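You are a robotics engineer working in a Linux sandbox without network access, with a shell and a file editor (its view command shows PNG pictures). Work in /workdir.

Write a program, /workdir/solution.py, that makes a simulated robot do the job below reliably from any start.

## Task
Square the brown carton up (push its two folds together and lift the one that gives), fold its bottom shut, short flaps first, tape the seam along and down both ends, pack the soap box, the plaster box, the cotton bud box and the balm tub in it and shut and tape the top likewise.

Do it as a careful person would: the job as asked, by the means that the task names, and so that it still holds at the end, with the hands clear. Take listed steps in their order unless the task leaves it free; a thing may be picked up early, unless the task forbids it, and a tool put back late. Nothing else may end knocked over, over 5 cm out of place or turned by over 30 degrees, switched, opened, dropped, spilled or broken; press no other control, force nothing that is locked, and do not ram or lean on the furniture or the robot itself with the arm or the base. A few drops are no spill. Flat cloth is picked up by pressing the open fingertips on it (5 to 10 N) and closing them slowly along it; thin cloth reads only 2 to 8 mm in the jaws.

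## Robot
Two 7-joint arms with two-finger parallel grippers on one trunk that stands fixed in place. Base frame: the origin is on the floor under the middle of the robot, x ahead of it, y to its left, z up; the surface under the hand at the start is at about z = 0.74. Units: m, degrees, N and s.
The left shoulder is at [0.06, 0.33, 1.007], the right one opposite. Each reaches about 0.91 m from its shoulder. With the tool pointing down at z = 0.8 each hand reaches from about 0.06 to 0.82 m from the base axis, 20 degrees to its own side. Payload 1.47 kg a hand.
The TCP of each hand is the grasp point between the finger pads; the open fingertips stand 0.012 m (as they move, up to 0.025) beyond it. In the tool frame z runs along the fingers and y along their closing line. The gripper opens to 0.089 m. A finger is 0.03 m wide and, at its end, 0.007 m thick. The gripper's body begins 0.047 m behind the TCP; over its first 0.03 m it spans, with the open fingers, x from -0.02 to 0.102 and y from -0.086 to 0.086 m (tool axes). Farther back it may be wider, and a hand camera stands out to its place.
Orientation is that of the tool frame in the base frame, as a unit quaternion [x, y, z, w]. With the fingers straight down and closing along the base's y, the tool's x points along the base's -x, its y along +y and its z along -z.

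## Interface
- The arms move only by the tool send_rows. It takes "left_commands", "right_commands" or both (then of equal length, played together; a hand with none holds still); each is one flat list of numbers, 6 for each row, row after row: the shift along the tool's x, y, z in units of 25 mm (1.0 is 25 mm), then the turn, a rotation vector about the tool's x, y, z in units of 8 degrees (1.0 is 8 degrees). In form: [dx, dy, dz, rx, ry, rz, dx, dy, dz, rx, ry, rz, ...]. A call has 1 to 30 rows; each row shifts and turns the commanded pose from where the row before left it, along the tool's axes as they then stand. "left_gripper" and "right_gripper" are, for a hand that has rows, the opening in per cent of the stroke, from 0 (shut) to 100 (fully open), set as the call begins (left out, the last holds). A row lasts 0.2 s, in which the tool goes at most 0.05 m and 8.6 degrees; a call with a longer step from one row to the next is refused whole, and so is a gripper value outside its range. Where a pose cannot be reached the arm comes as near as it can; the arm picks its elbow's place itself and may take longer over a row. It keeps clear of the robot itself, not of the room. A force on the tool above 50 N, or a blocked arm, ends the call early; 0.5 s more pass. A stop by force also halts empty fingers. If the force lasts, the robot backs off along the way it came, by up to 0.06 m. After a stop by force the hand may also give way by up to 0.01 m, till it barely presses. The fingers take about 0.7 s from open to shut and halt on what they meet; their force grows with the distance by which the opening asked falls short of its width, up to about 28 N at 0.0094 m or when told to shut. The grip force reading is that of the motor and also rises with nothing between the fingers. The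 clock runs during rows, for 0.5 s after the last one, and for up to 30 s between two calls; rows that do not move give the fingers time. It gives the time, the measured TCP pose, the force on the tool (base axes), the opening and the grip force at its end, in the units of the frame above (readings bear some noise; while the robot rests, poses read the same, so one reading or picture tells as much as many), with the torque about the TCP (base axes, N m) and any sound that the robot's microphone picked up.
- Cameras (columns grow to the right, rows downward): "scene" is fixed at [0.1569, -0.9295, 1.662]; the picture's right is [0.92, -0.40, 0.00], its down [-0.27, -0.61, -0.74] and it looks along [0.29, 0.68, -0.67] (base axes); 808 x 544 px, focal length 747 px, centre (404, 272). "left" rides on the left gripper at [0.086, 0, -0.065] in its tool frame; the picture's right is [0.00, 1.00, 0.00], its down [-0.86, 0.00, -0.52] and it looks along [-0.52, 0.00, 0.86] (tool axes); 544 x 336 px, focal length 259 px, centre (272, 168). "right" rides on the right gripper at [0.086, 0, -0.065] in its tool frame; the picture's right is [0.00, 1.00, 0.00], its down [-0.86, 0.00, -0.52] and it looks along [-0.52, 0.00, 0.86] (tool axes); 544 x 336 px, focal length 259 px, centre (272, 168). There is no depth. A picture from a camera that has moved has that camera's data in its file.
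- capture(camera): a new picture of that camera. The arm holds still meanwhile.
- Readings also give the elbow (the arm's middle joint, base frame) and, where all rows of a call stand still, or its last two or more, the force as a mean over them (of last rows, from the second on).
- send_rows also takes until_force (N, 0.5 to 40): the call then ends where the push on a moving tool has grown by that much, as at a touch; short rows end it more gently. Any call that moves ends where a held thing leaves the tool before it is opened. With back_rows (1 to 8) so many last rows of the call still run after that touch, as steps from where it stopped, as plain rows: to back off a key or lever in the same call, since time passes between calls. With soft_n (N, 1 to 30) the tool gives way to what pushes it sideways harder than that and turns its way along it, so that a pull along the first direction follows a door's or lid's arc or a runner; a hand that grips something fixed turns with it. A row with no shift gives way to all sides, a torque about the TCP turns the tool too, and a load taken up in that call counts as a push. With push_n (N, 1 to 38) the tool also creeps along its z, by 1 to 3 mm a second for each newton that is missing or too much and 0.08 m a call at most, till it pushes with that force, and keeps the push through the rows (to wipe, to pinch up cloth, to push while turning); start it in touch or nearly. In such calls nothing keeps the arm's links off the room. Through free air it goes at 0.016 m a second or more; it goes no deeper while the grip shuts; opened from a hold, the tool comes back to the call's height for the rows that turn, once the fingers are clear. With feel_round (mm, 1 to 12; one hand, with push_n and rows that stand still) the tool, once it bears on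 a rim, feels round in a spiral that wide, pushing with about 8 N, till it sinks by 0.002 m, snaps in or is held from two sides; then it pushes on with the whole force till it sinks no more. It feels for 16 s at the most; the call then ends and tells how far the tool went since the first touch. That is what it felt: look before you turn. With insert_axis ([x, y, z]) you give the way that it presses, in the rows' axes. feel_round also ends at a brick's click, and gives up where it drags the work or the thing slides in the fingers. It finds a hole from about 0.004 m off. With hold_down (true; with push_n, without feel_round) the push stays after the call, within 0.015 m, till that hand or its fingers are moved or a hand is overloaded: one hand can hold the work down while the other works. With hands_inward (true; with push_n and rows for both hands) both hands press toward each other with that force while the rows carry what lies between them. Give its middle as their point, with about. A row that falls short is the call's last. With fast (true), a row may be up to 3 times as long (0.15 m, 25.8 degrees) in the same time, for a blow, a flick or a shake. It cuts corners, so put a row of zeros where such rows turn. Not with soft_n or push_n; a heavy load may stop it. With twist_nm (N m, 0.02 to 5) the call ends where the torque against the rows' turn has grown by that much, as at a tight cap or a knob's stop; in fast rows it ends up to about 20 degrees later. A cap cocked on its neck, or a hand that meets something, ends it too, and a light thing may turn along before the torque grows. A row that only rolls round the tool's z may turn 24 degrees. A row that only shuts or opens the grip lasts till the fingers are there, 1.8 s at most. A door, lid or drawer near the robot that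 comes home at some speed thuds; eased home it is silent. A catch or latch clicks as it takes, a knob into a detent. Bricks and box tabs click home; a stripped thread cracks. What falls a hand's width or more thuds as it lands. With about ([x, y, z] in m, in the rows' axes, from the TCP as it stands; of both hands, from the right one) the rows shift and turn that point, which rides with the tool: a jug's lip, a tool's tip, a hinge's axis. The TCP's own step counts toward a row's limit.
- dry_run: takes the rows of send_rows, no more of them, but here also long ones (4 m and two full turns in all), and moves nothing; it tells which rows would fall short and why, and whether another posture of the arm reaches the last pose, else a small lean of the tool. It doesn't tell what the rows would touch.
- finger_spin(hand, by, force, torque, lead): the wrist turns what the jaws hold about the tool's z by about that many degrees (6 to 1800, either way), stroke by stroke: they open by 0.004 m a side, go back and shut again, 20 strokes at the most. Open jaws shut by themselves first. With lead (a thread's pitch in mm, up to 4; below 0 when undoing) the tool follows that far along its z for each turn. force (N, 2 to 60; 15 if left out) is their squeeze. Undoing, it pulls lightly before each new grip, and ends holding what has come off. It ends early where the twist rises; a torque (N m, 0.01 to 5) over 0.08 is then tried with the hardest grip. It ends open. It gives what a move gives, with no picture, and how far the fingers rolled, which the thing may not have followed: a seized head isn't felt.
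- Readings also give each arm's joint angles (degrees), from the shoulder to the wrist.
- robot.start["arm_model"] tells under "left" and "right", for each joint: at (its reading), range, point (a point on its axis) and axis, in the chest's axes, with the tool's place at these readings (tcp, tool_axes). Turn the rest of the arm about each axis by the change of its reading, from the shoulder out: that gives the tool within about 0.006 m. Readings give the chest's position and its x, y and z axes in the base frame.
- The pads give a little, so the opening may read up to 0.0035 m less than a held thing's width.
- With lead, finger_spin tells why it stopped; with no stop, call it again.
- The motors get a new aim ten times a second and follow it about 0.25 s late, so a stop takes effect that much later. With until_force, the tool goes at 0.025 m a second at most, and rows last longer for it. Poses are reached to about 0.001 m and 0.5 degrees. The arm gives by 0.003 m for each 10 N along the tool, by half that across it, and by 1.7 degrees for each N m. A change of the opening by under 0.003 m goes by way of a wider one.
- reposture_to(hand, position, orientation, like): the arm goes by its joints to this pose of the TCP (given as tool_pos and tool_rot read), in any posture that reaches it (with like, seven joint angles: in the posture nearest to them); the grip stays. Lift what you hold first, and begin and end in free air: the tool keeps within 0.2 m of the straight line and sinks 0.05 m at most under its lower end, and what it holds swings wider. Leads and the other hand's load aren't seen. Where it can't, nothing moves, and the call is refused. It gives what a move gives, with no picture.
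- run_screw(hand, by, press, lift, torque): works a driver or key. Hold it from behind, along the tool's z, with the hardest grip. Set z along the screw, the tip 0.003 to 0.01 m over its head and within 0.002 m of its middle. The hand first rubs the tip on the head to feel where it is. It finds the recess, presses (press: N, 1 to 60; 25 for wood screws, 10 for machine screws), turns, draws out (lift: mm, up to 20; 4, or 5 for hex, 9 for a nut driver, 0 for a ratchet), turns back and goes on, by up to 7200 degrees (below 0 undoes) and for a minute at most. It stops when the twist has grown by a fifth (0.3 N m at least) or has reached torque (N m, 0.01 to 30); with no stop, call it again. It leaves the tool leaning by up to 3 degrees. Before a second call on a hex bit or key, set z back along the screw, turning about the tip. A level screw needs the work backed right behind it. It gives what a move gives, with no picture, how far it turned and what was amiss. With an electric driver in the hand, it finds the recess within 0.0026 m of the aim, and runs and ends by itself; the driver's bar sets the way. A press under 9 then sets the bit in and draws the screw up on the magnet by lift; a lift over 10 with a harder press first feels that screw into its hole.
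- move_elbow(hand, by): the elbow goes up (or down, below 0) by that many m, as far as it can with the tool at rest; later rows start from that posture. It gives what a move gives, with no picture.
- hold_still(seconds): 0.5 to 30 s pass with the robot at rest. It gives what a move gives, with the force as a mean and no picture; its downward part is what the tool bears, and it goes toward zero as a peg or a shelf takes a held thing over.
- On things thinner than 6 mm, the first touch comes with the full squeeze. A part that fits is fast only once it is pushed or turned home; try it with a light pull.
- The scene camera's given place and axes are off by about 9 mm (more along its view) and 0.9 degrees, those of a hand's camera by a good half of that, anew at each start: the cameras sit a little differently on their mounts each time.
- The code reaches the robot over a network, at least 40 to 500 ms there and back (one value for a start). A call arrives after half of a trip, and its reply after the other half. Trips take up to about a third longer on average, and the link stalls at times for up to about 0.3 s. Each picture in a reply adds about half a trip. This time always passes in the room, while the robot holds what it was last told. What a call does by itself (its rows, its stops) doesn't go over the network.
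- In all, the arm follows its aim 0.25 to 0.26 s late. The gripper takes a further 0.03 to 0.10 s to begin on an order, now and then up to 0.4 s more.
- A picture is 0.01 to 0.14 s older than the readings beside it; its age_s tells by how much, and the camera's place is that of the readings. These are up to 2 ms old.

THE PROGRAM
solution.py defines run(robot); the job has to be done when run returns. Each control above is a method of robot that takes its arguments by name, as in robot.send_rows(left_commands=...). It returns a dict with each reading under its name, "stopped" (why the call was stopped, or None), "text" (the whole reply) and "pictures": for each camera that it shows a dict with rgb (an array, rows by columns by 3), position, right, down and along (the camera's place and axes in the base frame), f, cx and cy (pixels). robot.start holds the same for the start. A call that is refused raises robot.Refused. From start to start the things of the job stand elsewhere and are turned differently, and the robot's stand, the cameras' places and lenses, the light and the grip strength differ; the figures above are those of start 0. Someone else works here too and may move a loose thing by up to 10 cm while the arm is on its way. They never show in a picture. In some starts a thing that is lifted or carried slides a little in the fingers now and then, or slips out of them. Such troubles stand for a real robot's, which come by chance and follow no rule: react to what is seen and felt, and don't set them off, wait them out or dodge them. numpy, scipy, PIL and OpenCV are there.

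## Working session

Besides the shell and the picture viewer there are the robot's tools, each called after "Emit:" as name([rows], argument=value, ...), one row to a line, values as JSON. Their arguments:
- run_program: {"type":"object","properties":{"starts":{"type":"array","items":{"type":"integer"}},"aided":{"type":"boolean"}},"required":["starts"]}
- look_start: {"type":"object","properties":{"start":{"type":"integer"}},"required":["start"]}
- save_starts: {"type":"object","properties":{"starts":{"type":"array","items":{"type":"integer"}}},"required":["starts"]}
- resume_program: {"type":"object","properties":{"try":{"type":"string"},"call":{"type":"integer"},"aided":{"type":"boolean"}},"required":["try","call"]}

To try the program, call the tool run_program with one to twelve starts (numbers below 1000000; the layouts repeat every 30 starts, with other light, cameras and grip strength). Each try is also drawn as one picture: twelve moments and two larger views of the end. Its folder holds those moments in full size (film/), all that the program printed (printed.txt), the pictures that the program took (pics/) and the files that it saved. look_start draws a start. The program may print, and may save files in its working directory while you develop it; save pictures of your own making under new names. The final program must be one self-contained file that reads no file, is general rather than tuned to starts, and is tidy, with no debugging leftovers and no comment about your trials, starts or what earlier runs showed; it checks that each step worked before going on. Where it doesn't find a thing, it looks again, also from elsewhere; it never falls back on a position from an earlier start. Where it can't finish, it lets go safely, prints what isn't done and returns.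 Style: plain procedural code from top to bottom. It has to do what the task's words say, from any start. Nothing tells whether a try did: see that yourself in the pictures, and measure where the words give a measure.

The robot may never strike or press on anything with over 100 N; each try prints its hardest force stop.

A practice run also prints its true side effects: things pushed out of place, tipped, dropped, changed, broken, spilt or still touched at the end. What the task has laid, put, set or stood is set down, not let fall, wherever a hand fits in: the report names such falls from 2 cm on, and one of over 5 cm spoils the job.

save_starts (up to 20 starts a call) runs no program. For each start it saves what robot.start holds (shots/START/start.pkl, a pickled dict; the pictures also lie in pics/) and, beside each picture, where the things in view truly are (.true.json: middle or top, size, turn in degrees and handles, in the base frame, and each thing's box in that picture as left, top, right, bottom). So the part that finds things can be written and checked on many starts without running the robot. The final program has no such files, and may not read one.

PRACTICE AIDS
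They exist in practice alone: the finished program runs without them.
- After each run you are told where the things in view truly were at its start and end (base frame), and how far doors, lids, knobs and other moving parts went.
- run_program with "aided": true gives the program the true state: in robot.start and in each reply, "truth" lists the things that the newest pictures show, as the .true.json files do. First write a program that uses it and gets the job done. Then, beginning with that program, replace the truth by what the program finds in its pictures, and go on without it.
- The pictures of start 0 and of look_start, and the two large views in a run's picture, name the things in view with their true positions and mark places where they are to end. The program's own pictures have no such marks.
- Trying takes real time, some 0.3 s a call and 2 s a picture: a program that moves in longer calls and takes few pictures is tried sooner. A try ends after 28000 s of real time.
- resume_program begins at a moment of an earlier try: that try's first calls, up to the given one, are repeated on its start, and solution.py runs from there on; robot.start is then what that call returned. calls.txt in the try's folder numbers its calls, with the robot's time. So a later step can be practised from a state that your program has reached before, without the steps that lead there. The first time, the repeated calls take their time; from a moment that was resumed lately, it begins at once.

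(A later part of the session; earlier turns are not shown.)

```bash
cd /workdir; cat src/b_see.py
```

```text
# ---------------------------------------------------------------- shapes
# A shape is a list of convex parts, each an array of its corners.

def slab(origin, *edges):
    return origin + np.array(list(product((0, 1), repeat=3))) @ np.array(edges)


def drum(middle, radius, half):
    ring = middle + radius * np.column_stack([cos(np.arange(0, 360, 15)), sin(np.arange(0, 360, 15)), np.zeros(24)])
    return np.vstack([ring - Z * half, ring + Z * half])


def carton_shape(box):
    """The four walls, then the bottom's and the top's flaps, each in the order left, right, front, back."""
    u, angle = box["u"], box["angle"]
    roll = turn(u, STANCES[box["stance"]])
    up, back = roll @ box["v"], roll @ Z
    across, left = sin(angle) * back - cos(angle) * u, sin(angle) * u + cos(angle) * back
    walls = [(0.11 * u, 0.075 * across, left, 0.047), (-0.11 * u, 0.075 * across, -left, 0.047),
             (-0.075 * across, 0.11 * u, -back, 0.051), (0.075 * across, 0.11 * u, back, 0.051)]
    parts = [slab(box["mid"] + at - half - 0.0505 * up, 2 * half, 0.101 * up, 0.003 * out) for at, half, out, _ in walls]
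    for end, flaps in ((-up, box["bottom"]), (up, box["top"])):
        for (at, half, out, hinge), fold in zip(walls, flaps):
            half, face = half - 0.004 * unit(half), cos(fold) * out + sin(fold) * end
            corner = box["mid"] + at + hinge * end + 0.0015 * (out - face) - half
            parts.append(slab(corner, 2 * half, FLAP * (cos(fold) * end - sin(fold) * out), 0.003 * face))
    return parts


def gun_shape(gun, names=("handle", "roll", "roller")):
    """The named parts of the tape gun."""
    if "gun parts" not in S:
        handle = [slab([-0.1525, -0.0275, -0.0155] + 0.003 * (1 - e), *np.diag([0.129, 0.021, 0.031] - 0.006 * (1 - e))) for e in np.eye(3)]
        S["gun parts"] = {"handle": np.vstack(handle), "roll": drum(GUN_HUB, 0.054, 0.025), "roller": drum(ROLLER, ROLLER_R, 0.028)}
    return [gun[0] + S["gun parts"][name] @ gun[1].T for name in names]


def good_shape(name, good):
    size = np.array(GOODS[name])
    part = drum(np.zeros(3), size[0] / 2, size[2] / 2) if name == "balm tub" else slab(-size / 2, *np.diag(size))
    return [good[0] + part @ good[1].T]


def nudge_pose(pose, by):
    return pose[0] + by[:3], Rotation.from_rotvec(np.radians(by[3:])).as_matrix() @ pose[1]


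def upper_end(box):
    return "top" if box["stance"] == "upright" else "bottom"


def nudge_box(box, by):
    """The carton shifted and turned on the table, with its walls and upper flaps bent a little."""
    u, angle, end = turn(Z, by[2]) @ box["u"], box["angle"] + by[3] * sin(box["angle"]), upper_end(box)
    height = 0.004 + 0.075 * sin(angle) if box["stance"] == "lying" else MIDDLE[box["stance"]]
    mid = np.array([box["mid"][0] + by[0], box["mid"][1] + by[1], TABLE + height])
    return {**box, "mid": mid, "u": u, "v": np.cross(u, Z), "angle": angle, end: box[end] + by[4:8]}


# ---------------------------------------------------------------- pictures

def photo(hand):
    """A view from a hand's camera: its place, and its colours against the white of the table."""
    picture = S["robot"].capture(camera=hand)["pictures"][hand]
    light = np.log(cv2.GaussianBlur(picture["rgb"].astype(np.float32), (0, 0), 0.7) + 4)
    tint, bright = light[..., ::2] - light[..., 1:2], light.mean(2)
    tint -= S["white"].setdefault(hand, np.median(tint[bright > np.percentile(bright, 60)], 0))
    shade = np.percentile(bright, 90) - bright
    return {"hand": hand, "position": np.array(picture["position"]), "axes": np.column_stack([picture["right"], picture["down"], picture["along"]]),
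            "f": picture["f"], "centre": np.array([picture["cx"], picture["cy"]]) - 0.5, "tint": tint,
            "hue": np.degrees(np.arctan2(tint[..., 1], tint[..., 0])), "saturation": np.linalg.norm(tint, axis=2),
            "shade": shade, "black": (shade > 0.95) & (np.linalg.norm(tint, axis=2) < 0.2)}


def coloured(view, name):
    hue, tolerance, least = COLOURS[name]
    return (np.abs((view["hue"] - hue + 180) % 360 - 180) < tolerance) & (view["saturation"] > least)


def evidence(own, unknown=False):
    """For each pixel: 1 where it has the thing's colour, -1 where it has not, 0 where something may hide the thing."""
    return np.where(own, 1, np.where(unknown, 0, -1)).astype(np.float32)


def camera(view):
    """A view's true place and axes, with the error of the camera's mount taken out."""
    offset, axes = nudge_pose((0, np.eye(3)), S["mount"][view["hand"]])
    return view["position"] + view["axes"] @ offset, view["axes"] @ axes


def project(view, points):
    position, axes = camera(view)
    local = (points - position) @ axes
    return view["centre"] + view["f"] * local[:, :2] / np.maximum(local[:, 2:], 0.02)


def blobs(view, mask, height):
    """Where the largest patches of a mask lie in the room, if they are at this height."""
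    position, axes = camera(view)
    _, _, stats, middles = cv2.connectedComponentsWithStats(mask.astype(np.uint8))
    rays = [axes @ [*(middles[k] - view["centre"]) / view["f"], 1] for k in 1 + np.argsort(-stats[1:, 4])[:4] if stats[k, 4] > 25]
    return [position + ray * (height - position[2]) / ray[2] for ray in rays if ray[2] < -0.2]


def silhouette(view, parts):
    mask = np.zeros(view["hue"].shape, np.uint8)
    for pixels in np.split(project(view, np.vstack(parts)), np.cumsum([len(part) for part in parts[:-1]])):
        cv2.fillConvexPoly(mask, cv2.convexHull(np.int32(16 * pixels)), 1, shift=4)
    return mask > 0


def outline(view, parts):
    """Points on a shape's outline in a view, as weights of the shape's corners, and the outline's normals there."""
    corners = np.vstack(parts)
    pixels, firsts = project(view, corners), np.cumsum([0] + [len(part) for part in parts])
    hulls = [a + cv2.convexHull(np.float32(pixels[a:b]), returnPoints=False)[:, 0] for a, b in zip(firsts, firsts[1:])]
    a, b = np.concatenate(hulls), np.concatenate([np.roll(hull, -1) for hull in hulls])
    length = np.linalg.norm(pixels[b] - pixels[a], axis=1) + 1e-9
    normals = (pixels[b] - pixels[a])[:, ::-1] * [1, -1] / length[:, None]
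    counts = np.minimum(np.ceil(length / 5), 120).astype(int)
    edge = np.repeat(np.arange(len(a)), counts)
    share = np.concatenate([(np.arange(count) + 0.5) / count for count in counts])[:, None]
    weights = np.eye(len(corners))[a[edge]] * (1 - share) + np.eye(len(corners))[b[edge]] * share
    at = project(view, weights @ corners)
    keep = (length[edge] > 1.5) & np.all((at > 3) & (at < 2 * view["centre"] - 3), 1)
    for step in (0.3, 3.0):
        beyond = (at + step * normals[edge]) @ normals.T - (pixels[a] * normals).sum(1)
        keep &= np.maximum.reduceat(beyond, np.cumsum([0] + [len(hull) for hull in hulls[:-1]]), axis=1).min(1) > 0
    return weights[keep], normals[edge][keep]


def edges(field, at, normals, reach):
    """How far along each normal the thing's colour ends (NaN: nowhere near), and whether the place is in plain sight."""
    steps = np.arange(-reach - 3, reach + 4)
    grid = np.float32(at[:, None] + steps[:, None] * normals[:, None])
    windows = np.lib.stride_tricks.sliding_window_view(cv2.remap(field, grid[..., 0], grid[..., 1], cv2.INTER_LINEAR), 7, 1)
    inside, outside = windows[..., :3].mean(2), windows[..., 4:].mean(2)
    score = np.where((inside > 0.6) & (outside < -0.6), inside - outside - 0.5 * np.abs(steps[3:-3]) / reach, 0)
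    best, rows = score.argmax(1), np.arange(len(at))
    offsets = np.where(score[rows, best] > 0, steps[3:-3][best] + windows[rows, best, 1:6].sum(1) / 2, np.nan)
    return offsets, (windows[:, reach] != 0).all(1)


def fit(sights, nudge, guess, spread):
    """Nudge a guess, by about the spread, till its outlines lie on the edges that the pictures show.

    A sight is a view, the evidence in it and a function that gives the shape for a guess.
    Returns the fitted guess and its merit: the points of the outline that agree, times their share of those in plain sight."""
    spread, moved = np.array(spread, float), np.zeros(len(spread))

    def misses(moved):
        state = nudge(guess, moved * spread)
        return np.concatenate([((project(view, weights @ np.vstack(shape(state))) - target) * normals).sum(1)
                               for view, shape, weights, normals, target in marks] + [np.zeros(0)])

    for reach in (24, 14, 8, 5, 4, 4):
        marks, plain, state = [], 0, nudge(guess, moved * spread)
        for view, field, shape in sights:
            weights, normals = outline(view, shape(state))
            if len(weights):
                at = project(view, weights @ np.vstack(shape(state)))
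                offsets, visible = edges(field, at, normals, reach)
                found = np.isfinite(offsets)
                marks.append((view, shape, weights[found], normals[found], (at + offsets[:, None] * normals)[found]))
                plain += (found | visible).sum()
        miss, step = misses(moved), np.zeros(len(spread))
        slopes = np.column_stack([misses(moved + 0.01 * d) - miss for d in np.eye(len(spread))]) / 0.01
        for _ in range(6):
            weighted = slopes.T / (reach ** 2 + 9 * (miss + slopes @ step) ** 2)
            step = -np.linalg.solve(weighted @ slopes + np.eye(len(spread)), weighted @ miss + moved)
        moved += step
    agree = int((np.abs(misses(moved)) < 2).sum())
    return nudge(guess, moved * spread), agree ** 2 / max(plain, 1)


def locate(sights, nudge, guesses, spread, least):
    """Fit the first guess, which is favoured, and those that cover most of the thing's colour. Returns the best fit, or None where it does not convince."""
    if not guesses:
        return None
    ranked = sorted(guesses[1:], key=lambda guess: -sum(field[silhouette(view, shape(guess))].sum() for view, field, shape in sights))
    fits = [fit(sights, nudge, guess, spread) for guess in guesses[:1] + ranked[:8]]
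    best = np.argmax([merit * (1.08 if k == 0 else 1) for k, (_, merit) in enumerate(fits)])
    found, merit = fit(sights, nudge, fits[best][0], spread)
    S['q']=round(merit)
    return found if merit >= least else None


# ---------------------------------------------------------------- finding things

def carton_sights(views):
    return [(view, evidence(coloured(view, "card"), np.any([view["black"]] + [coloured(view, name) for name in GOODS], 0)), carton_shape)
            for view in views]


def carton_in(views, boxes, least, reach=0.12):
    """The carton as one of the boxes, shifted by up to the reach."""
    steps = np.arange(-reach, reach + 0.001, 0.03)
    guesses = [nudge_box(box, np.r_[x, y, yaw, np.zeros(5)]) for box, x, y, yaw in product(boxes, steps, steps, (-25, 0, 25))]
    return locate(carton_sights(views), nudge_box, boxes + guesses, [0.02, 0.02, 10, 5, 4, 4, 4, 4], least * len(views))


def see_carton(hands, others=()):
    """Look at the carton. The others are further ways that it may be by now."""
    views = [photo(hand) for hand in hands]
    box = carton_in(views, [S["box"]] + [nudge_box({**S["box"], **other}, np.zeros(8)) for other in others], 27)
    if box is None:
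        raise Trouble("the carton is not where it should be")
    S["box"], S["views"] = box, views
    return box


def calibrate(views, box):
    """Fit the carton and the mounts of both cameras together. Returns the carton, or None where the views disagree."""
    def nudge(guess, by):
        S["mount"] = {"left": by[8:14], "right": by[14:]}
        return nudge_box(guess, by)

    for _ in range(2):
        box, merit = fit(carton_sights(views), nudge, box, [0.02, 0.02, 10, 5, 4, 4, 4, 4] + 2 * (3 * [0.005] + 3 * [0.6]))
    S['q']=round(merit)
    return box if merit > 60 * len(views) else None


def taped(view, box):
    """Whether the tape's track differs from the card beside it, down the end wall that faces the camera and along the near half of the seam."""
    end = SIDES[view["hand"]] * box["u"]
    spots = [(HALF_L * end - Z * depth, 0.055) for depth in (0.012, 0.022, 0.032)] + [(s * end, 0.035) for s in (0.1, 0.075, 0.05, 0.025)]
    across, tint = np.outer([-0.013, -0.007, 0.007, 0.013, -0.046, -0.038, 0.038, 0.046], box["v"]), cv2.blur(view["tint"], (3, 3))
    S['q']=[]
    for spot, least in spots:
        pixels = np.float32(project(view, box["mid"] + Z * HALF_H + spot + across))
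        tints = cv2.remap(tint, pixels[:, :1], pixels[:, 1:], cv2.INTER_LINEAR, borderMode=cv2.BORDER_REPLICATE)[:, 0]
        S['q'].append(round(100*norm(tints[:4].mean(0) - tints[4:].mean(0))))
        if norm(tints[:4].mean(0) - tints[4:].mean(0)) < least:
            return False
    return True


def resting(view, mask, shape, anchor, tilts, floor):
    """Poses of a thing at each tilt and any heading, with its lowest point on the floor and its anchor on a patch of the mask."""
    poses = []
    for axes in tilts:
        height = floor - np.vstack(shape((0, axes)))[:, 2].min() + axes[2] @ anchor
        for spot, yaw in product(blobs(view, mask, height), range(0, 360, 20)):
            poses.append((spot - turn(Z, yaw) @ axes @ anchor, turn(Z, yaw) @ axes))
    return poses


def leeway(views):
    """How far a fit may move a thing. Only several views tell its height and tilt."""
    return [0.02, 0.02, 0.0025, 1.2, 1.2, 15] if len(views) == 1 else [0.02, 0.02, 0.015, 15, 15, 15]


def gun_in(views, guesses):
    """The tape gun near one of the guesses."""
    sights = []
    for view in views:
        red, card, carton = coloured(view, "red"), coloured(view, "card"), silhouette(view, carton_shape(S["box"]))
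        sights += [(view, evidence(red, view["black"]), lambda gun: gun_shape(gun, ["handle"])),
                   (view, evidence(red | card & ~carton, view["black"] | card), lambda gun: gun_shape(gun, ["handle", "roll"]))]
    return locate(sights, nudge_pose, guesses, leeway(views), 35 * len(views))


def gun_guesses(view, tilts, floor=TABLE):
    return resting(view, coloured(view, "red"), gun_shape, GUN_GRIP, tilts, floor)


def held(seat):
    """The gun's pose in tool axes, for the place of its grip and three angles."""
    axes = turn(Z, seat[4]) @ turn(X, seat[5]) @ turn(Y, -seat[3]) @ np.diag([1.0, -1, -1])
    return seat[:3] - axes @ GUN_GRIP, axes


def see_held_gun():
    """Find how the gun sits in the right hand's fingers. Returns whether it was seen."""
    view, hand = photo("right"), measured("right")
    red, tape, black = coloured(view, "red"), coloured(view, "tape"), view["black"]

    def sight(field, *names):
        return view, field, lambda seat: gun_shape((hand[0] + hand[1] @ held(seat)[0], hand[1] @ held(seat)[1]), names)

    # The roll's face mirrors the room at this angle, so its rim is told by its shade and not by its colour.
    sights = [sight(evidence(red, black), "handle"), sight(evidence(tape, black | red), "roll"), sight(evidence(black, tape | red), "roller"),
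              sight(evidence(tape | red | (view["shade"] > 0.45)), "handle", "roll")]
    guesses = [np.array([x, 0, z, tilt, 0, 0]) for x, z, tilt in product((-0.018, -0.008, 0.002), (0.015, 0.03, 0.045), range(72, 115, 4))]
    seat = locate(sights, np.add, guesses, [0.008, 0.001, 0.008, 5, 1, 0.7], 25)
    if seat is not None:
        S["held"] = held(seat)
    return seat is not None


def good_evidence(view, name):
    mask = cv2.morphologyEx(coloured(view, name).astype(np.uint8), cv2.MORPH_CLOSE, np.ones((3, 3)))
    for contour in cv2.findContours(mask, cv2.RETR_EXTERNAL, cv2.CHAIN_APPROX_SIMPLE)[0]:
        cv2.fillConvexPoly(mask, cv2.convexHull(contour), 1)
    fingers = view["black"] & (np.arange(len(mask)) > 190)[:, None]
    return evidence((mask > 0) & ~fingers, fingers)


def good_in(views, name, floor=TRAY_TOP, tilts=(np.eye(3), turn(Y, 90), turn(X, 90))):
    """One of the goods, resting at about the floor's height with one of the tilts."""
    sights = [(view, good_evidence(view, name), lambda good: good_shape(name, good)) for view in views]
    guesses = resting(views[0], sights[0][1] > 0, sights[0][2], np.zeros(3), tilts, floor)
    return locate(sights, nudge_pose, [good for good in guesses if good[1][1].sum() > 0], leeway(views), 14 * len(views))
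```

```bash
cd /workdir; cat dev/lg.sh; grep -n "" runs/057_start98/log.txt | grep -i "pack\|release" | cut -c1-330 | sed -n 1,70p
```

```text
#!/bin/bash
# lg.sh try from to [width] [grep]: compact log
awk -v a=$2 -v b=$3 '/^#/{n=substr($1,2)+0} n>=a&&n<=b' /workdir/runs/$1/log.txt | sed -e 's/tape_seam>roll:[0-9]* //; s/shut_and_tape>//; s/approach_carton>see_carton:[0-9]* //; s/ s90,90 l90,90//; s/ snan,nan lnan,nan//; s/-0,/0,/g; s/,-0\]/,0]/g' | awk '/^#/{printf "\n%s",$0;next}{gsub(/^ +/," ");printf "%s",$0}' | grep -E "${5:-.}" | cut -c1-${4:-200}; echo
257:#188 release>grip:260 t398 R[330,-462,798] F[0,-0,-0] w56 tap[430,-448,769] y-2 t0
312:#234 pack>take_good:1147 t474 L[370,254,898] F[-1,-1,0] w74 B[405,-85,792] y-2 W88 up s-0,0 l1,1
313:#235 pack>take_good:1148 t475 L[373,255,849] F[1,0,-0] w74
314:#236 pack>take_good:1149 PIC left
316:#237 pack>take_good:1152 t477 L[372,257,818] F[0,1,-0] w74
317:#238 pack>take_good:1152 t480 L[372,257,778] F[-1,1,-0] w74
319:#240 pack>take_good:1169 t483 L[370,257,859] F[0,1,-1] w52 soa[373,257,842] y-90 t0
320:#241 pack:1184 t484 L[332,258,980] F[0,1,-1] w52 B[406,-85,792] y-2 W88 up s-0,0 l1,1 soa[335,258,962] y-90 t0
321:#242 pack:1186 t486 L[404,114,999] F[0,-0,-1] w52 B[405,-85,792] y-2 W88 up s-0,0 l1,1 soa[405,115,982] y-45 t0
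331:#250 pack:1195 t500 L[420,-128,832] F[0,0,-1] w52 B[404,-88,792] y-3 W88 up snan,0 l0,0 soa[425,-128,815] y-2 t17
332:#251 pack:1196 t502 L[419,-129,797] F[-0,0,-1] w52 soa[424,-128,779] y-2 t17
333:#252 pack:1198 t504 L[419,-128,786] F[-0,1,-0] w52 soa[424,-127,769] y-2 t17 STOP row 5 (left hand): the force on the tool changed by as much
334:#253 release>grip:260 t505 L[419,-128,786] F[0,1,-0] w59 B[405,-88,792] y-3 W88 up snan,0 l0,0 soa[424,-128,762] y-2 t0
335:#254 pack:1201 t507 L[421,-128,831] F[-0,0,0] w59 B[407,-89,792] y-3 W88 up snan,0 l-0,0 soa[427,-128,762] y-2 t0
336:#255 pack:1202 t508 L[410,-127,851] F[0,0,0] w59 B[399,-89,793] y-4 W88 up s-0,0 l-0,-0 soa[418,-129,762] y-4 t0
337:#256 pack:1203 t510 L[403,-127,854] F[1,-0,0] w0 B[398,-89,793] y-4 W88 up s-0,0 l-0,-0
338:#257 pack:1206 t512 L[385,-127,827] F[1,0,0] w0 B[398,-89,792] y-4 W88 up snan,0 l-0,-0
339:#258 pack:1207 t514 L[385,-127,795] F[1,-0,2] w0 B[399,-90,792] y-4 W88 up snan,0 l-0,-0 STOP row 2 (left hand): the force on the tool changed by as much
340:#259 pack:1209 t515 L[400,-127,829] F[1,0,0] w0
341:#260 pack:1210 t517 L[400,-127,984] F[1,-0,0] w0 B[399,-89,792] y-4 W88 up s-0,0 l-0,-0
342:#261 pack:1212 PIC left
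350:#267 pack>take_good:1147 t526 L[371,163,899] F[0,-1,-1] w72 B[399,-89,792] y-4 W88 up s-0,0 l-0,-0
351:#268 pack>take_good:1148 t528 L[371,165,848] F[0,-0,1] w72 B[399,-90,792] y-4 W88 up s-0,0 l-0,-0
352:#269 pack>take_good:1149 PIC left
354:#270 pack>take_good:1152 t530 L[372,168,817] F[-1,0,0] w72
355:#271 pack>take_good:1152 t532 L[370,167,777] F[-0,1,0] w72
357:#273 pack>take_good:1169 t535 L[371,168,858] F[0,-1,0] w49 pla[375,168,840] y-90 t0
358:#274 pack:1184 t536 L[332,168,981] F[0,0,-1] w49 pla[336,168,962] y-90 t0
359:#275 pack:1186 t538 L[406,116,999] F[0,-0,1] w49 pla[408,118,981] y-45 t0
369:#283 pack:1195 t552 L[375,-132,832] F[2,0,0] w49 B[398,-90,792] y-4 W88 up snan,0 l-0,-1 pla[370,-129,814] y-4 t17
370:#284 pack:1196 t554 L[374,-132,809] F[0,1,1] w49 B[397,-90,792] y-5 W88 up snan,0 l-0,-2 pla[369,-130,791] y-4 t17 STOP row 1 (left hand): the force on the tool changed by as much
371:#285 release>grip:260 t556 L[374,-132,809] F[1,0,-0] w56 B[396,-90,792] y-5 W88 up snan,0 l-0,-2 pla[360,-132,760] y-2 t0
372:#286 pack:1201 t557 L[375,-132,834] F[0,-0,-0] w56 B[395,-90,792] y-5 W88 up snan,0 l-0,-2 soa[416,-131,762] y-5 t0
373:#287 pack:1202 t558 L[385,-133,853] F[-1,0,-1] w56 B[400,-92,793] y-4 W88 up s-0,0 l-1,-1 soa[423,-132,762] y-3 t0 pla[366,-135,760] y-1 t0
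374:#288 pack:1203 t560 L[393,-133,855] F[0,-0,-0] w0
375:#289 pack:1210 t562 L[392,-134,983] F[0,0,0] w0 B[400,-91,792] y-4 W88 up s-0,0 l-1,-1
376:#290 pack:1212 PIC left
384:#296 pack>take_good:1147 t571 L[493,254,898] F[0,-1,-1] w71 B[400,-91,792] y-3 W88 up s-0,0 l-1,-1
385:#297 pack>take_good:1148 t572 L[494,254,848] F[0,0,1] w72 B[400,-92,792] y-3 W88 up s-0,0 l-1,-1
386:#298 pack>take_good:1149 PIC left
388:#299 pack>take_good:1152 t574 L[494,258,818] F[0,0,-0] w72
389:#300 pack>take_good:1152 t576 L[496,257,778] F[-0,-1,0] w72
391:#302 pack>take_good:1169 t579 L[496,258,858] F[-1,-1,-1] w49 bud[496,258,843] y-90 t1
392:#303 pack:1184 t581 L[456,256,980] F[-0,-0,-0] w49 B[400,-91,792] y-3 W88 up s-0,0 l-1,-1 bud[456,256,965] y-90 t1
393:#304 pack:1186 t583 L[405,108,1000] F[0,0,-0] w49 B[400,-92,792] y-3 W88 up s-0,0 l-1,-1 bud[405,108,985] y-135 t0
403:#312 pack:1195 t596 L[424,-51,833] F[-1,-1,-0] w49 B[402,-91,793] y-4 W88 up s-0,0 l-1,-1 bud[428,-49,819] y176 t17
404:#313 pack:1196 t598 L[423,-51,797] F[0,-0,-0] w49 bud[427,-49,783] y176 t17
405:#314 pack:1198 t600 L[424,-51,785] F[-0,-0,1] w49 bud[428,-50,771] y176 t17 STOP row 5 (left hand): the force on the tool changed by as much
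406:#315 release>grip:260 t602 L[425,-50,785] F[-1,-1,-0] w56 B[405,-91,793] y-5 W88 up s-0,0 l-1,-1 soa[426,-134,762] y-4 t0 pla[369,-133,760] y-2 t0 bud[430,-48,764] y176 t0
407:#316 pack:1201 t603 L[424,-49,832] F[1,1,-0] w56
408:#317 pack:1202 t604 L[413,-48,854] F[1,1,-0] w56 B[399,-89,793] y-3 W88 up s-0,0 l-1,-2 soa[422,-131,762] y-1 t0 pla[365,-133,760] y0 t0 bud[423,-46,764] y177 t0
409:#318 pack:1203 t606 L[404,-48,854] F[-1,0,0] w0
410:#319 pack:1206 t608 L[387,-46,829] F[-0,0,-1] w0
411:#320 pack:1207 t610 L[387,-46,780] F[0,0,-1] w0
412:#321 pack:1208 t612 L[416,-49,781] F[0,-1,-0] w0 B[403,-88,793] y-4 W88 up s-0,0 l-1,-2 pla[368,-131,760] y-2 t0 bud[456,-48,764] y176 t0
413:#322 pack:1209 t613 L[404,-48,829] F[-0,0,0] w0
414:#323 pack:1210 t616 L[405,-47,984] F[-0,-1,0] w0 B[403,-88,792] y-4 W88 up s-0,0 l-1,-2
415:#324 pack:1212 PIC left
422:#329 pack>take_good:1147 t623 L[495,163,897] F[1,0,-0] w74
423:#330 pack>take_good:1148 t624 L[494,164,848] F[-0,1,1] w74 B[402,-88,792] y-4 W88 up s-0,0 l-1,-2
424:#331 pack>take_good:1149 PIC left
426:#332 pack>take_good:1152 t626 L[492,166,816] F[-0,0,0] w74
427:#333 pack>take_good:1152 t628 L[493,166,777] F[0,-1,-0] w74
429:#335 pack>take_good:1169 t631 L[492,167,858] F[1,1,0] w51 bal[495,167,843] y-90 t0
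430:#336 pack:1184 t632 L[453,166,980] F[0,-0,-1] w51 B[403,-88,792] y-4 W88 up s-0,0 l-1,-2 bal[456,166,965] y-90 t0
431:#337 pack:1186 t634 L[404,108,1000] F[-1,0,-1] w51 bal[407,106,986] y-135 t0
441:#345 pack:1195 t648 L[389,-44,833] F[-0,-0,-1] w51 bal[385,-46,819] y175 t17
442:#346 pack:1196 t650 L[388,-44,797] F[-1,0,-1] w51 bal[384,-45,783] y175 t17
443:#347 pack:1198 t652 L[389,-45,784] F[-0,-0,0] w51 bal[385,-46,770] y175 t17 STOP row 5 (left hand): the force on the tool changed by as much
444:#348 release>grip:260 t653 L[389,-45,784] F[-1,-0,-0] w56 B[403,-87,792] y-5 W88 up s-0,0 l-1,-4 bal[385,-45,764] y-180 t0
```

```bash
cd /workdir; cat dev/rec.py; for s in 98 100 115 123; do echo == $s; bash dev/lg.sh 057_start$s 200 600 220 'pack:119[2-9]|pack:120[0-3]' | grep -B7 -A3 -E "pack:1196.*STOP" | head -26; done
```

```text
import pickle,glob,os
def load(tr):
    p='/workdir/runs/%s/rec.pkl'%tr
    f=open(p if os.path.exists(p) else glob.glob('/workdir/runs/%s*/rec.pkl'%tr)[0],'rb'); L=[]
    try:
        while True: L.append(pickle.load(f))
    except EOFError: pass
    return L
== 98
#250 pack:1195 t500 L[420,-128,832] F[0,0,-1] w52 B[404,-88,792] y-3 W88 up snan,0 l0,0 soa[425,-128,815] y-2 t17
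#251 pack:1196 t502 L[419,-129,797] F[0,0,-1] w52 soa[424,-128,779] y-2 t17
#252 pack:1198 t504 L[419,-128,786] F[0,1,0] w52 soa[424,-127,769] y-2 t17 STOP row 5 (left hand): the force on the tool changed by as much
#254 pack:1201 t507 L[421,-128,831] F[0,0,0] w59 B[407,-89,792] y-3 W88 up snan,0 l0,0 soa[427,-128,762] y-2 t0
#255 pack:1202 t508 L[410,-127,851] F[0,0,0] w59 B[399,-89,793] y-4 W88 up s0,0 l0,-0 soa[418,-129,762] y-4 t0
#256 pack:1203 t510 L[403,-127,854] F[1,0,0] w0 B[398,-89,793] y-4 W88 up s0,0 l0,-0
#283 pack:1195 t552 L[375,-132,832] F[2,0,0] w49 B[398,-90,792] y-4 W88 up snan,0 l0,-1 pla[370,-129,814] y-4 t17
#284 pack:1196 t554 L[374,-132,809] F[0,1,1] w49 B[397,-90,792] y-5 W88 up snan,0 l0,-2 pla[369,-130,791] y-4 t17 STOP row 1 (left hand): the force on the tool changed by as much
#286 pack:1201 t557 L[375,-132,834] F[0,0,0] w56 B[395,-90,792] y-5 W88 up snan,0 l0,-2 soa[416,-131,762] y-5 t0
#287 pack:1202 t558 L[385,-133,853] F[-1,0,-1] w56 B[400,-92,793] y-4 W88 up s0,0 l-1,-1 soa[423,-132,762] y-3 t0 pla[366,-135,760] y-1 t0
#288 pack:1203 t560 L[393,-133,855] F[0,0,0] w0
== 100
#242 pack:1195 t503 L[423,-130,833] F[0,0,0] w52 B[407,-86,792] y-2 W88 up snan,0 l0,0 soa[428,-134,817] y-2 t17
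#243 pack:1196 t505 L[423,-130,797] F[0,-1,-1] w52 B[407,-86,792] y-2 W88 up snan,0 l0,0 soa[427,-134,781] y-2 t17
#244 pack:1198 t506 L[424,-130,786] F[-1,-1,0] w52 soa[428,-133,770] y-2 t17 STOP row 5 (left hand): the force on the tool changed by as much
#246 pack:1201 t510 L[423,-130,832] F[0,0,0] w59 B[409,-86,792] y-1 W88 up snan,0 l0,0
#247 pack:1202 t511 L[412,-129,853] F[-1,-1,0] w59 B[400,-87,793] y-3 W88 up s0,0 l0,-1 soa[419,-134,762] y-4 t0
#248 pack:1203 t513 L[404,-128,854] F[0,1,-1] w0
#296 pack:1195 t595 L[379,-130,834] F[0,0,0] w49 B[400,-88,792] y-3 W88 up snan,0 l0,-1 pla[374,-134,816] y-3 t17
#297 pack:1196 t597 L[379,-130,809] F[-1,-1,0] w49 pla[373,-135,791] y-3 t17 STOP row 1 (left hand): the force on the tool changed by as much
#299 pack:1201 t600 L[380,-130,832] F[1,0,0] w56
#300 pack:1202 t601 L[391,-130,853] F[-1,0,0] w56 B[405,-89,793] y-2 W88 up s0,0 l-1,-1 soa[429,-137,762] y-3 t0 pla[374,-139,760] y-4 t0
#301 pack:1203 t603 L[399,-130,855] F[0,0,1] w0
#325 pack:1195 t642 L[427,-48,832] F[-1,0,0] w49 B[406,-89,793] y-2 W88 up s0,0 l-1,-1 bud[431,-44,819] y178 t17
#326 pack:1196 t644 L[427,-48,796] F[0,0,0] w49 bud[431,-44,783] y178 t17
#327 pack:1198 t645 L[426,-48,785] F[-1,0,0] w49 B[407,-89,793] y-2 W88 up s0,0 l-1,-1 bud[430,-44,771] y178 t17 STOP row 5 (left hand): the force on the tool changed by as much
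#329 pack:1201 t649 L[427,-46,833] F[0,0,0] w56 pla[376,-137,760] y-5 t0
#330 pack:1202 t650 L[416,-46,854] F[1,0,0] w56 B[403,-87,793] y-1 W88 up s0,0 l-1,-1 soa[427,-134,762] y-2 t0 pla[373,-137,760] y-3 t0 bud[426,-41,764] y180 t0
#331 pack:1203 t652 L[408,-46,854] F[-1,-1,-1] w0
#357 pack:1195 t694 L[386,-44,832] F[-1,-1,-1] w51 bal[382,-42,818] y180 t17
#358 pack:1196 t696 L[386,-44,812] F[0,0,1] w51 B[404,-86,793] y-1 W87 up s0,0 l-1,-2 bud[429,-41,764] y179 t0 bal[382,-43,798] y180 t17 STOP row 1 (left hand): the force on the tool changed by as much
#360 pack:1201 t699 L[386,-43,831] F[0,0,0] w59 B[402,-86,793] y-1 W87 up s0,0 l-1,-2
#361 pack:1202 t701 L[397,-43,852] F[0,-1,0] w59 B[408,-83,793] y-4 W87 up s0,0 l-1,-1 soa[430,-131,762] y-5 t0 pla[376,-132,760] y-6 t0 bud[441,-38,764] y176 t0 bal[388,-40,764] y-180 t0
#362 pack:1203 t703 L[405,-44,854] F[0,0,0] w0
== 115
#246 pack:1195 t497 L[422,-129,833] F[0,0,0] w52 B[405,-87,792] y-2 W88 up snan,0 l0,0 soa[426,-134,817] y178 t17
#247 pack:1196 t499 L[421,-129,797] F[0,-1,-1] w52 B[406,-87,792] y-2 W88 up snan,0 l0,0 soa[426,-134,782] y178 t17
#248 pack:1198 t501 L[422,-128,785] F[0,1,-1] w52 B[406,-88,792] y-1 W88 up snan,0 l0,0 soa[426,-133,770] y178 t17 STOP row 5 (left hand): the force on the tool changed by as much
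#250 pack:1201 t504 L[421,-129,833] F[-2,0,0] w59
#251 pack:1202 t505 L[410,-129,853] F[0,0,0] w59 B[398,-88,793] y-3 W88 up s0,0 l0,-1 soa[417,-134,762] y178 t0
#252 pack:1203 t507 L[402,-129,854] F[0,0,0] w0
#279 pack:1195 t549 L[375,-130,833] F[1,0,0] w49 B[397,-89,792] y-3 W88 up snan,0 l0,-1 pla[369,-136,815] y177 t18
#280 pack:1196 t551 L[375,-132,809] F[0,0,2] w49 B[397,-90,792] y-3 W88 up snan,0 l0,-2 pla[369,-137,791] y177 t17 STOP row 1 (left hand): the force on the tool changed by as much
#282 pack:1201 t554 L[374,-130,833] F[-1,0,0] w57
#283 pack:1202 t555 L[385,-131,854] F[-1,0,0] w57 B[399,-91,793] y-2 W88 up s0,0 l-1,-1 soa[421,-137,762] y177 t0 pla[366,-140,760] y177 t0
#284 pack:1203 t557 L[393,-131,854] F[0,0,0] w0
== 123
#446 pack:1195 t884 L[422,-129,832] F[0,-1,-1] w52 B[407,-88,792] y-2 W88 up s0,0 l0,0 soa[426,-133,817] y-2 t17
#447 pack:1196 t886 L[421,-129,796] F[1,-1,-1] w52 soa[425,-133,780] y-2 t17
#448 pack:1198 t888 L[422,-129,785] F[0,1,0] w52 soa[426,-133,770] y-2 t17 STOP row 5 (left hand): the force on the tool changed by as much
#450 pack:1201 t891 L[424,-131,834] F[-1,0,-1] w59 B[409,-88,792] y-2 W88 up s0,0 l0,0
#451 pack:1202 t892 L[413,-129,852] F[0,1,0] w59 B[401,-89,792] y-3 W88 up s0,0 l0,-0 soa[419,-134,762] y-4 t0
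#452 pack:1203 t894 L[404,-128,856] F[1,0,0] w0
#479 pack:1195 t938 L[381,-131,832] F[0,-1,0] w49 B[402,-90,792] y-3 W88 up snan,0 l0,-0 pla[377,-134,817] y-4 t17
#480 pack:1196 t940 L[381,-130,813] F[0,1,1] w49 pla[376,-133,798] y-4 t17 STOP row 1 (left hand): the force on the tool changed by as much
#482 pack:1201 t943 L[379,-132,833] F[0,0,0] w57 B[399,-90,792] y-4 W88 up snan,0 l0,-1
#483 pack:1202 t944 L[392,-134,856] F[0,0,0] w57 B[407,-91,793] y-2 W88 up s0,0 l-1,-1 soa[427,-136,762] y-2 t0 pla[376,-138,773] y-2 t39
#484 pack:1203 t946 L[399,-133,854] F[0,0,1] w0
#508 pack:1195 t984 L[427,-49,832] F[0,0,0] w49 bud[431,-45,818] y178 t17
#509 pack:1196 t986 L[426,-48,796] F[-1,-1,0] w49 bud[430,-45,781] y178 t17
#510 pack:1198 t988 L[427,-48,786] F[0,0,0] w49 bud[431,-45,771] y178 t17 STOP row 5 (left hand): the force on the tool changed by as much
#512 pack:1201 t991 L[430,-50,833] F[-1,0,0] w57 B[410,-90,793] y-3 W88 up s0,0 l-1,-1 soa[430,-136,762] y-4 t0 pla[378,-136,773] y-4 t39
#513 pack:1202 t993 L[417,-49,854] F[0,1,0] w57 B[404,-89,793] y-1 W88 up s0,0 l-1,-1 soa[425,-133,762] y-1 t0 pla[373,-135,773] y-1 t39 bud[427,-41,764] y180 t0
#514 pack:1203 t995 L[410,-48,853] F[1,0,0] w0
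#540 pack:1195 t1037 L[388,-45,832] F[0,0,0] w51 B[406,-87,793] y-2 W88 up s0,0 l-2,-1 bal[384,-45,815] y174 t17
#541 pack:1196 t1039 L[386,-46,812] F[1,0,1] w51 B[405,-86,793] y-2 W88 up s0,0 l-1,-2 bal[382,-45,796] y174 t17 STOP row 1 (left hand): the force on the tool changed by as much
#543 pack:1201 t1042 L[386,-44,833] F[1,0,0] w59 B[402,-85,793] y-1 W88 up s0,0 l-1,-2 pla[372,-132,773] y-1 t39
#544 pack:1202 t1043 L[397,-43,855] F[-1,0,-1] w59 B[408,-84,793] y-3 W88 up s0,0 l-2,-1 soa[427,-129,762] y-4 t0 pla[376,-129,773] y-3 t39 bud[438,-38,764] y178 t0 bal[385,-41,764] y172 t0
#545 pack:1203 t1045 L[406,-43,854] F[0,1,-1] w0
```

```bash
cd /workdir; cat runs/057_start123/printed.txt; bash dev/lg.sh 057_start123 98 135 230; echo; bash dev/lg.sh 057_start100 256 268 230
```

```text
#110 Trouble: a thing slipped out of the right hand
#238 Trouble: the tape does not run in one piece from end wall to end wall
#257 Trouble: the carton is not where it should be
#411 Trouble: the soap box does not lie ready to be gripped
calls 681
#98 look_down>swing:276 t230 L[405,-166,942] F[-2,2,12] w59 R[412,-455,1060] F[0,0,0] w0 q-25,-43,0,149,18,47,-35
#99 look_down>grip:260 t232 L[406,-166,942] F[-2,1,12] w59 R[412,-456,1060] F[0,0,0] w89
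#100 take_gun>look_down:641 PIC right =gun_in [490,-451,770] y-3 up0,0,10 q121
#101 take_gun>lift_gun:901 t234 L[405,-166,942] F[-2,2,13] w59 R[394,-464,987] F[0,0,0] w56
#102 lift_gun>touch:307 t240 L[405,-166,942] F[-1,1,12] w59 R[392,-463,857] F[0,0,0] w56
#103 take_gun>lift_gun:903 PIC right =gun_in [490,-452,772] y-3 up0,0,10 q199
#104 lift_gun>touch:307 t242 L[405,-166,942] F[-1,2,11] w59 R[393,-464,827] F[0,0,0] w56
#105 lift_gun>touch:307 t244 L[405,-166,942] F[-2,1,13] w59 R[393,-463,788] F[0,0,-1] w56
#106 take_gun>lift_gun:913 t246 L[405,-166,942] F[-2,1,13] w59 R[393,-463,789] F[-1,-2,3] w22
#107 take_gun>lift_gun:918 t249 L[406,-166,946] F[-1,0,6] w58 R[412,-465,871] F[1,0,0] w19 B[421,-134,866] y-3 W88 bo s90,90 l87,88 tap[485,-459,769] y-3 t0 STOP row 10 (right hand): the held thing left the tool; the comm
#108 take_gun>lift_gun:918 t250 L[406,-165,942] F[-1,2,12] w59 B[420,-134,866] y-4 W88 bo
#109 take_gun>lift_gun:918 t254 L[405,-166,942] F[-2,1,14] w58 R[544,-472,994] F[1,0,0] w19
#110 lift_gun>grip:260 t256 L[405,-166,942] F[-1,1,13] w58 R[543,-472,994] F[1,0,-1] w0 !! Trouble: a thing slipped out of the right hand
#111 let_go:1225 t258 L[405,-166,942] F[-2,1,13] w58 R[523,-472,1023] F[0,1,0] w0
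#112 let_go:1227 t260 L[403,-165,994] F[0,1,-1] w58 B[418,-132,866] y-1 W88 bo s88,88 l53,53
#113 let_go>rise:291 t260 L[405,-164,1049] F[0,-1,1] w60 R[526,-472,1060] F[0,1,0] w0
#114 look_down>swing:276 t263 L[380,65,1091] F[0,0,0] w60 q52,-29,-1,133,-29,59,62
#115 look_down>grip:260 t265 L[380,65,1091] F[0,0,1] w89
#116 find_carton>look_down:641 PIC left
#117 look_down>swing:276 t267 R[379,-334,1090] F[0,0,0] w0 q-1,-58,0,152,0,55,-1
#118 look_down>grip:260 t269 R[380,-334,1090] F[0,0,0] w89
#119 find_carton>look_down:641 PIC right =carton B[419,-132,866] y-1 W88 bo f85,85,50,51 q326
#120 find_stray>swing:276 t273 L[416,275,1070] F[0,0,1] w89 q17,-32,0,133,-14,70,22
#121 find_stray>swing:276 t275 L[350,420,1060] F[0,0,0] w89 q-16,-34,-1,133,0,82,-17
#122 find_stray>swing:276 t277 R[543,-416,1106] F[0,1,0] w89 q-5,-17,-3,121,-8,50,-7
#123 fetch_gun>find_stray:1267 PIC right
#124 find_stray>swing:276 t279 R[466,-524,1097] F[1,0,0] w89 q-34,-26,-2,132,35,51,-50 B[418,-132,866] y-1 W88 bo snan,88 l53,53
#125 fetch_gun>find_stray:1267 PIC right =gun_in [486,-459,773] y-3 up0,0,10 q234
#126 fold_long_flaps>swing:276 t286 R[516,-401,1105] F[0,0,1] w89 q-15,-17,-6,121,31,63,14 B[418,-132,866] y-1 W88 bo s88,88 l53,53
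#127 fold_long_flaps>swing:276 t288 R[524,-274,1109] F[0,-1,0] w89 q2,-9,-8,109,28,75,78
#128 fold_long_flaps>swing:276 t291 L[443,241,1082] F[0,1,0] w89 q27,-33,-1,137,-30,60,30
#129 fold_long_flaps>swing:276 t293 L[299,-61,1118] F[0,0,0] w89 q68,-32,0,141,-57,37,76
#130 approach_work>approach_carton:629 t294 L[302,-177,1076] F[1,0,0] w0 R[523,-223,1079] F[0,1,-1] w0
#131 PIC left
#132 PIC right =carton B[419,-132,866] y-1 W88 bo f85,85,52,52 q130
#133 fold_long_flaps>touch:307 t299 L[302,-180,1008] F[0,-1,-1] w0 R[524,-223,1007] F[0,0,0] w0
#134 fold_long_flaps:860 t300 L[320,-181,1010] F[0,0,1] w0 R[506,-222,1009] F[0,1,0] w0
#135 fold_long_flaps:861 t305 L[391,-182,944] F[0,1,6] w0 R[437,-224,947] F[0,2,5] w0 B[418,-132,866] y-1 W88 bo


#256 look_down>swing:276 t526 L[545,285,1057] F[0,1,-1] w0 q13,-9,-7,116,-3,60,7
#257 look_down>grip:260 t528 L[545,285,1057] F[0,0,0] w88
#258 find_good>look_down:641 PIC left =good_i [307,338,759] y92 up0,0,10 q32
#259 pack>take_good:1147 t530 L[307,340,897] F[0,0,0] w72 B[400,-87,792] y-3 W88 up snan,0 l0,-1
#260 pack>take_good:1148 t531 L[307,340,848] F[0,1,0] w72
#261 pack>take_good:1149 PIC left =good_i [309,339,760] y91 up0,0,10 q76
#262 pack>take_good:1152 t534 L[308,340,818] F[-1,0,0] w72 pla[320,419,759] y-90 t0
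#263 pack>take_good:1152 t536 L[308,340,778] F[0,0,0] w72
#264 take_good>grip:260 t538 L[308,340,778] F[0,0,1] w42
#265 take_good>grip:260 t539 L[308,340,778] F[0,0,0] w72 !! Trouble: the fingers did not get the plaster box
#266 let_go:1225 t541 R[393,-341,993] F[0,-1,1] w59 B[400,-87,792] y-3 W88 up s0,0 l0,-1
#267 let_go:1225 t542 L[308,339,813] F[0,0,0] w72
#268 let_go>rise:291 t544 L[308,339,1001] F[0,0,0] w72 B[400,-88,792] y-3 W88 up s0,0 l0,-1
```

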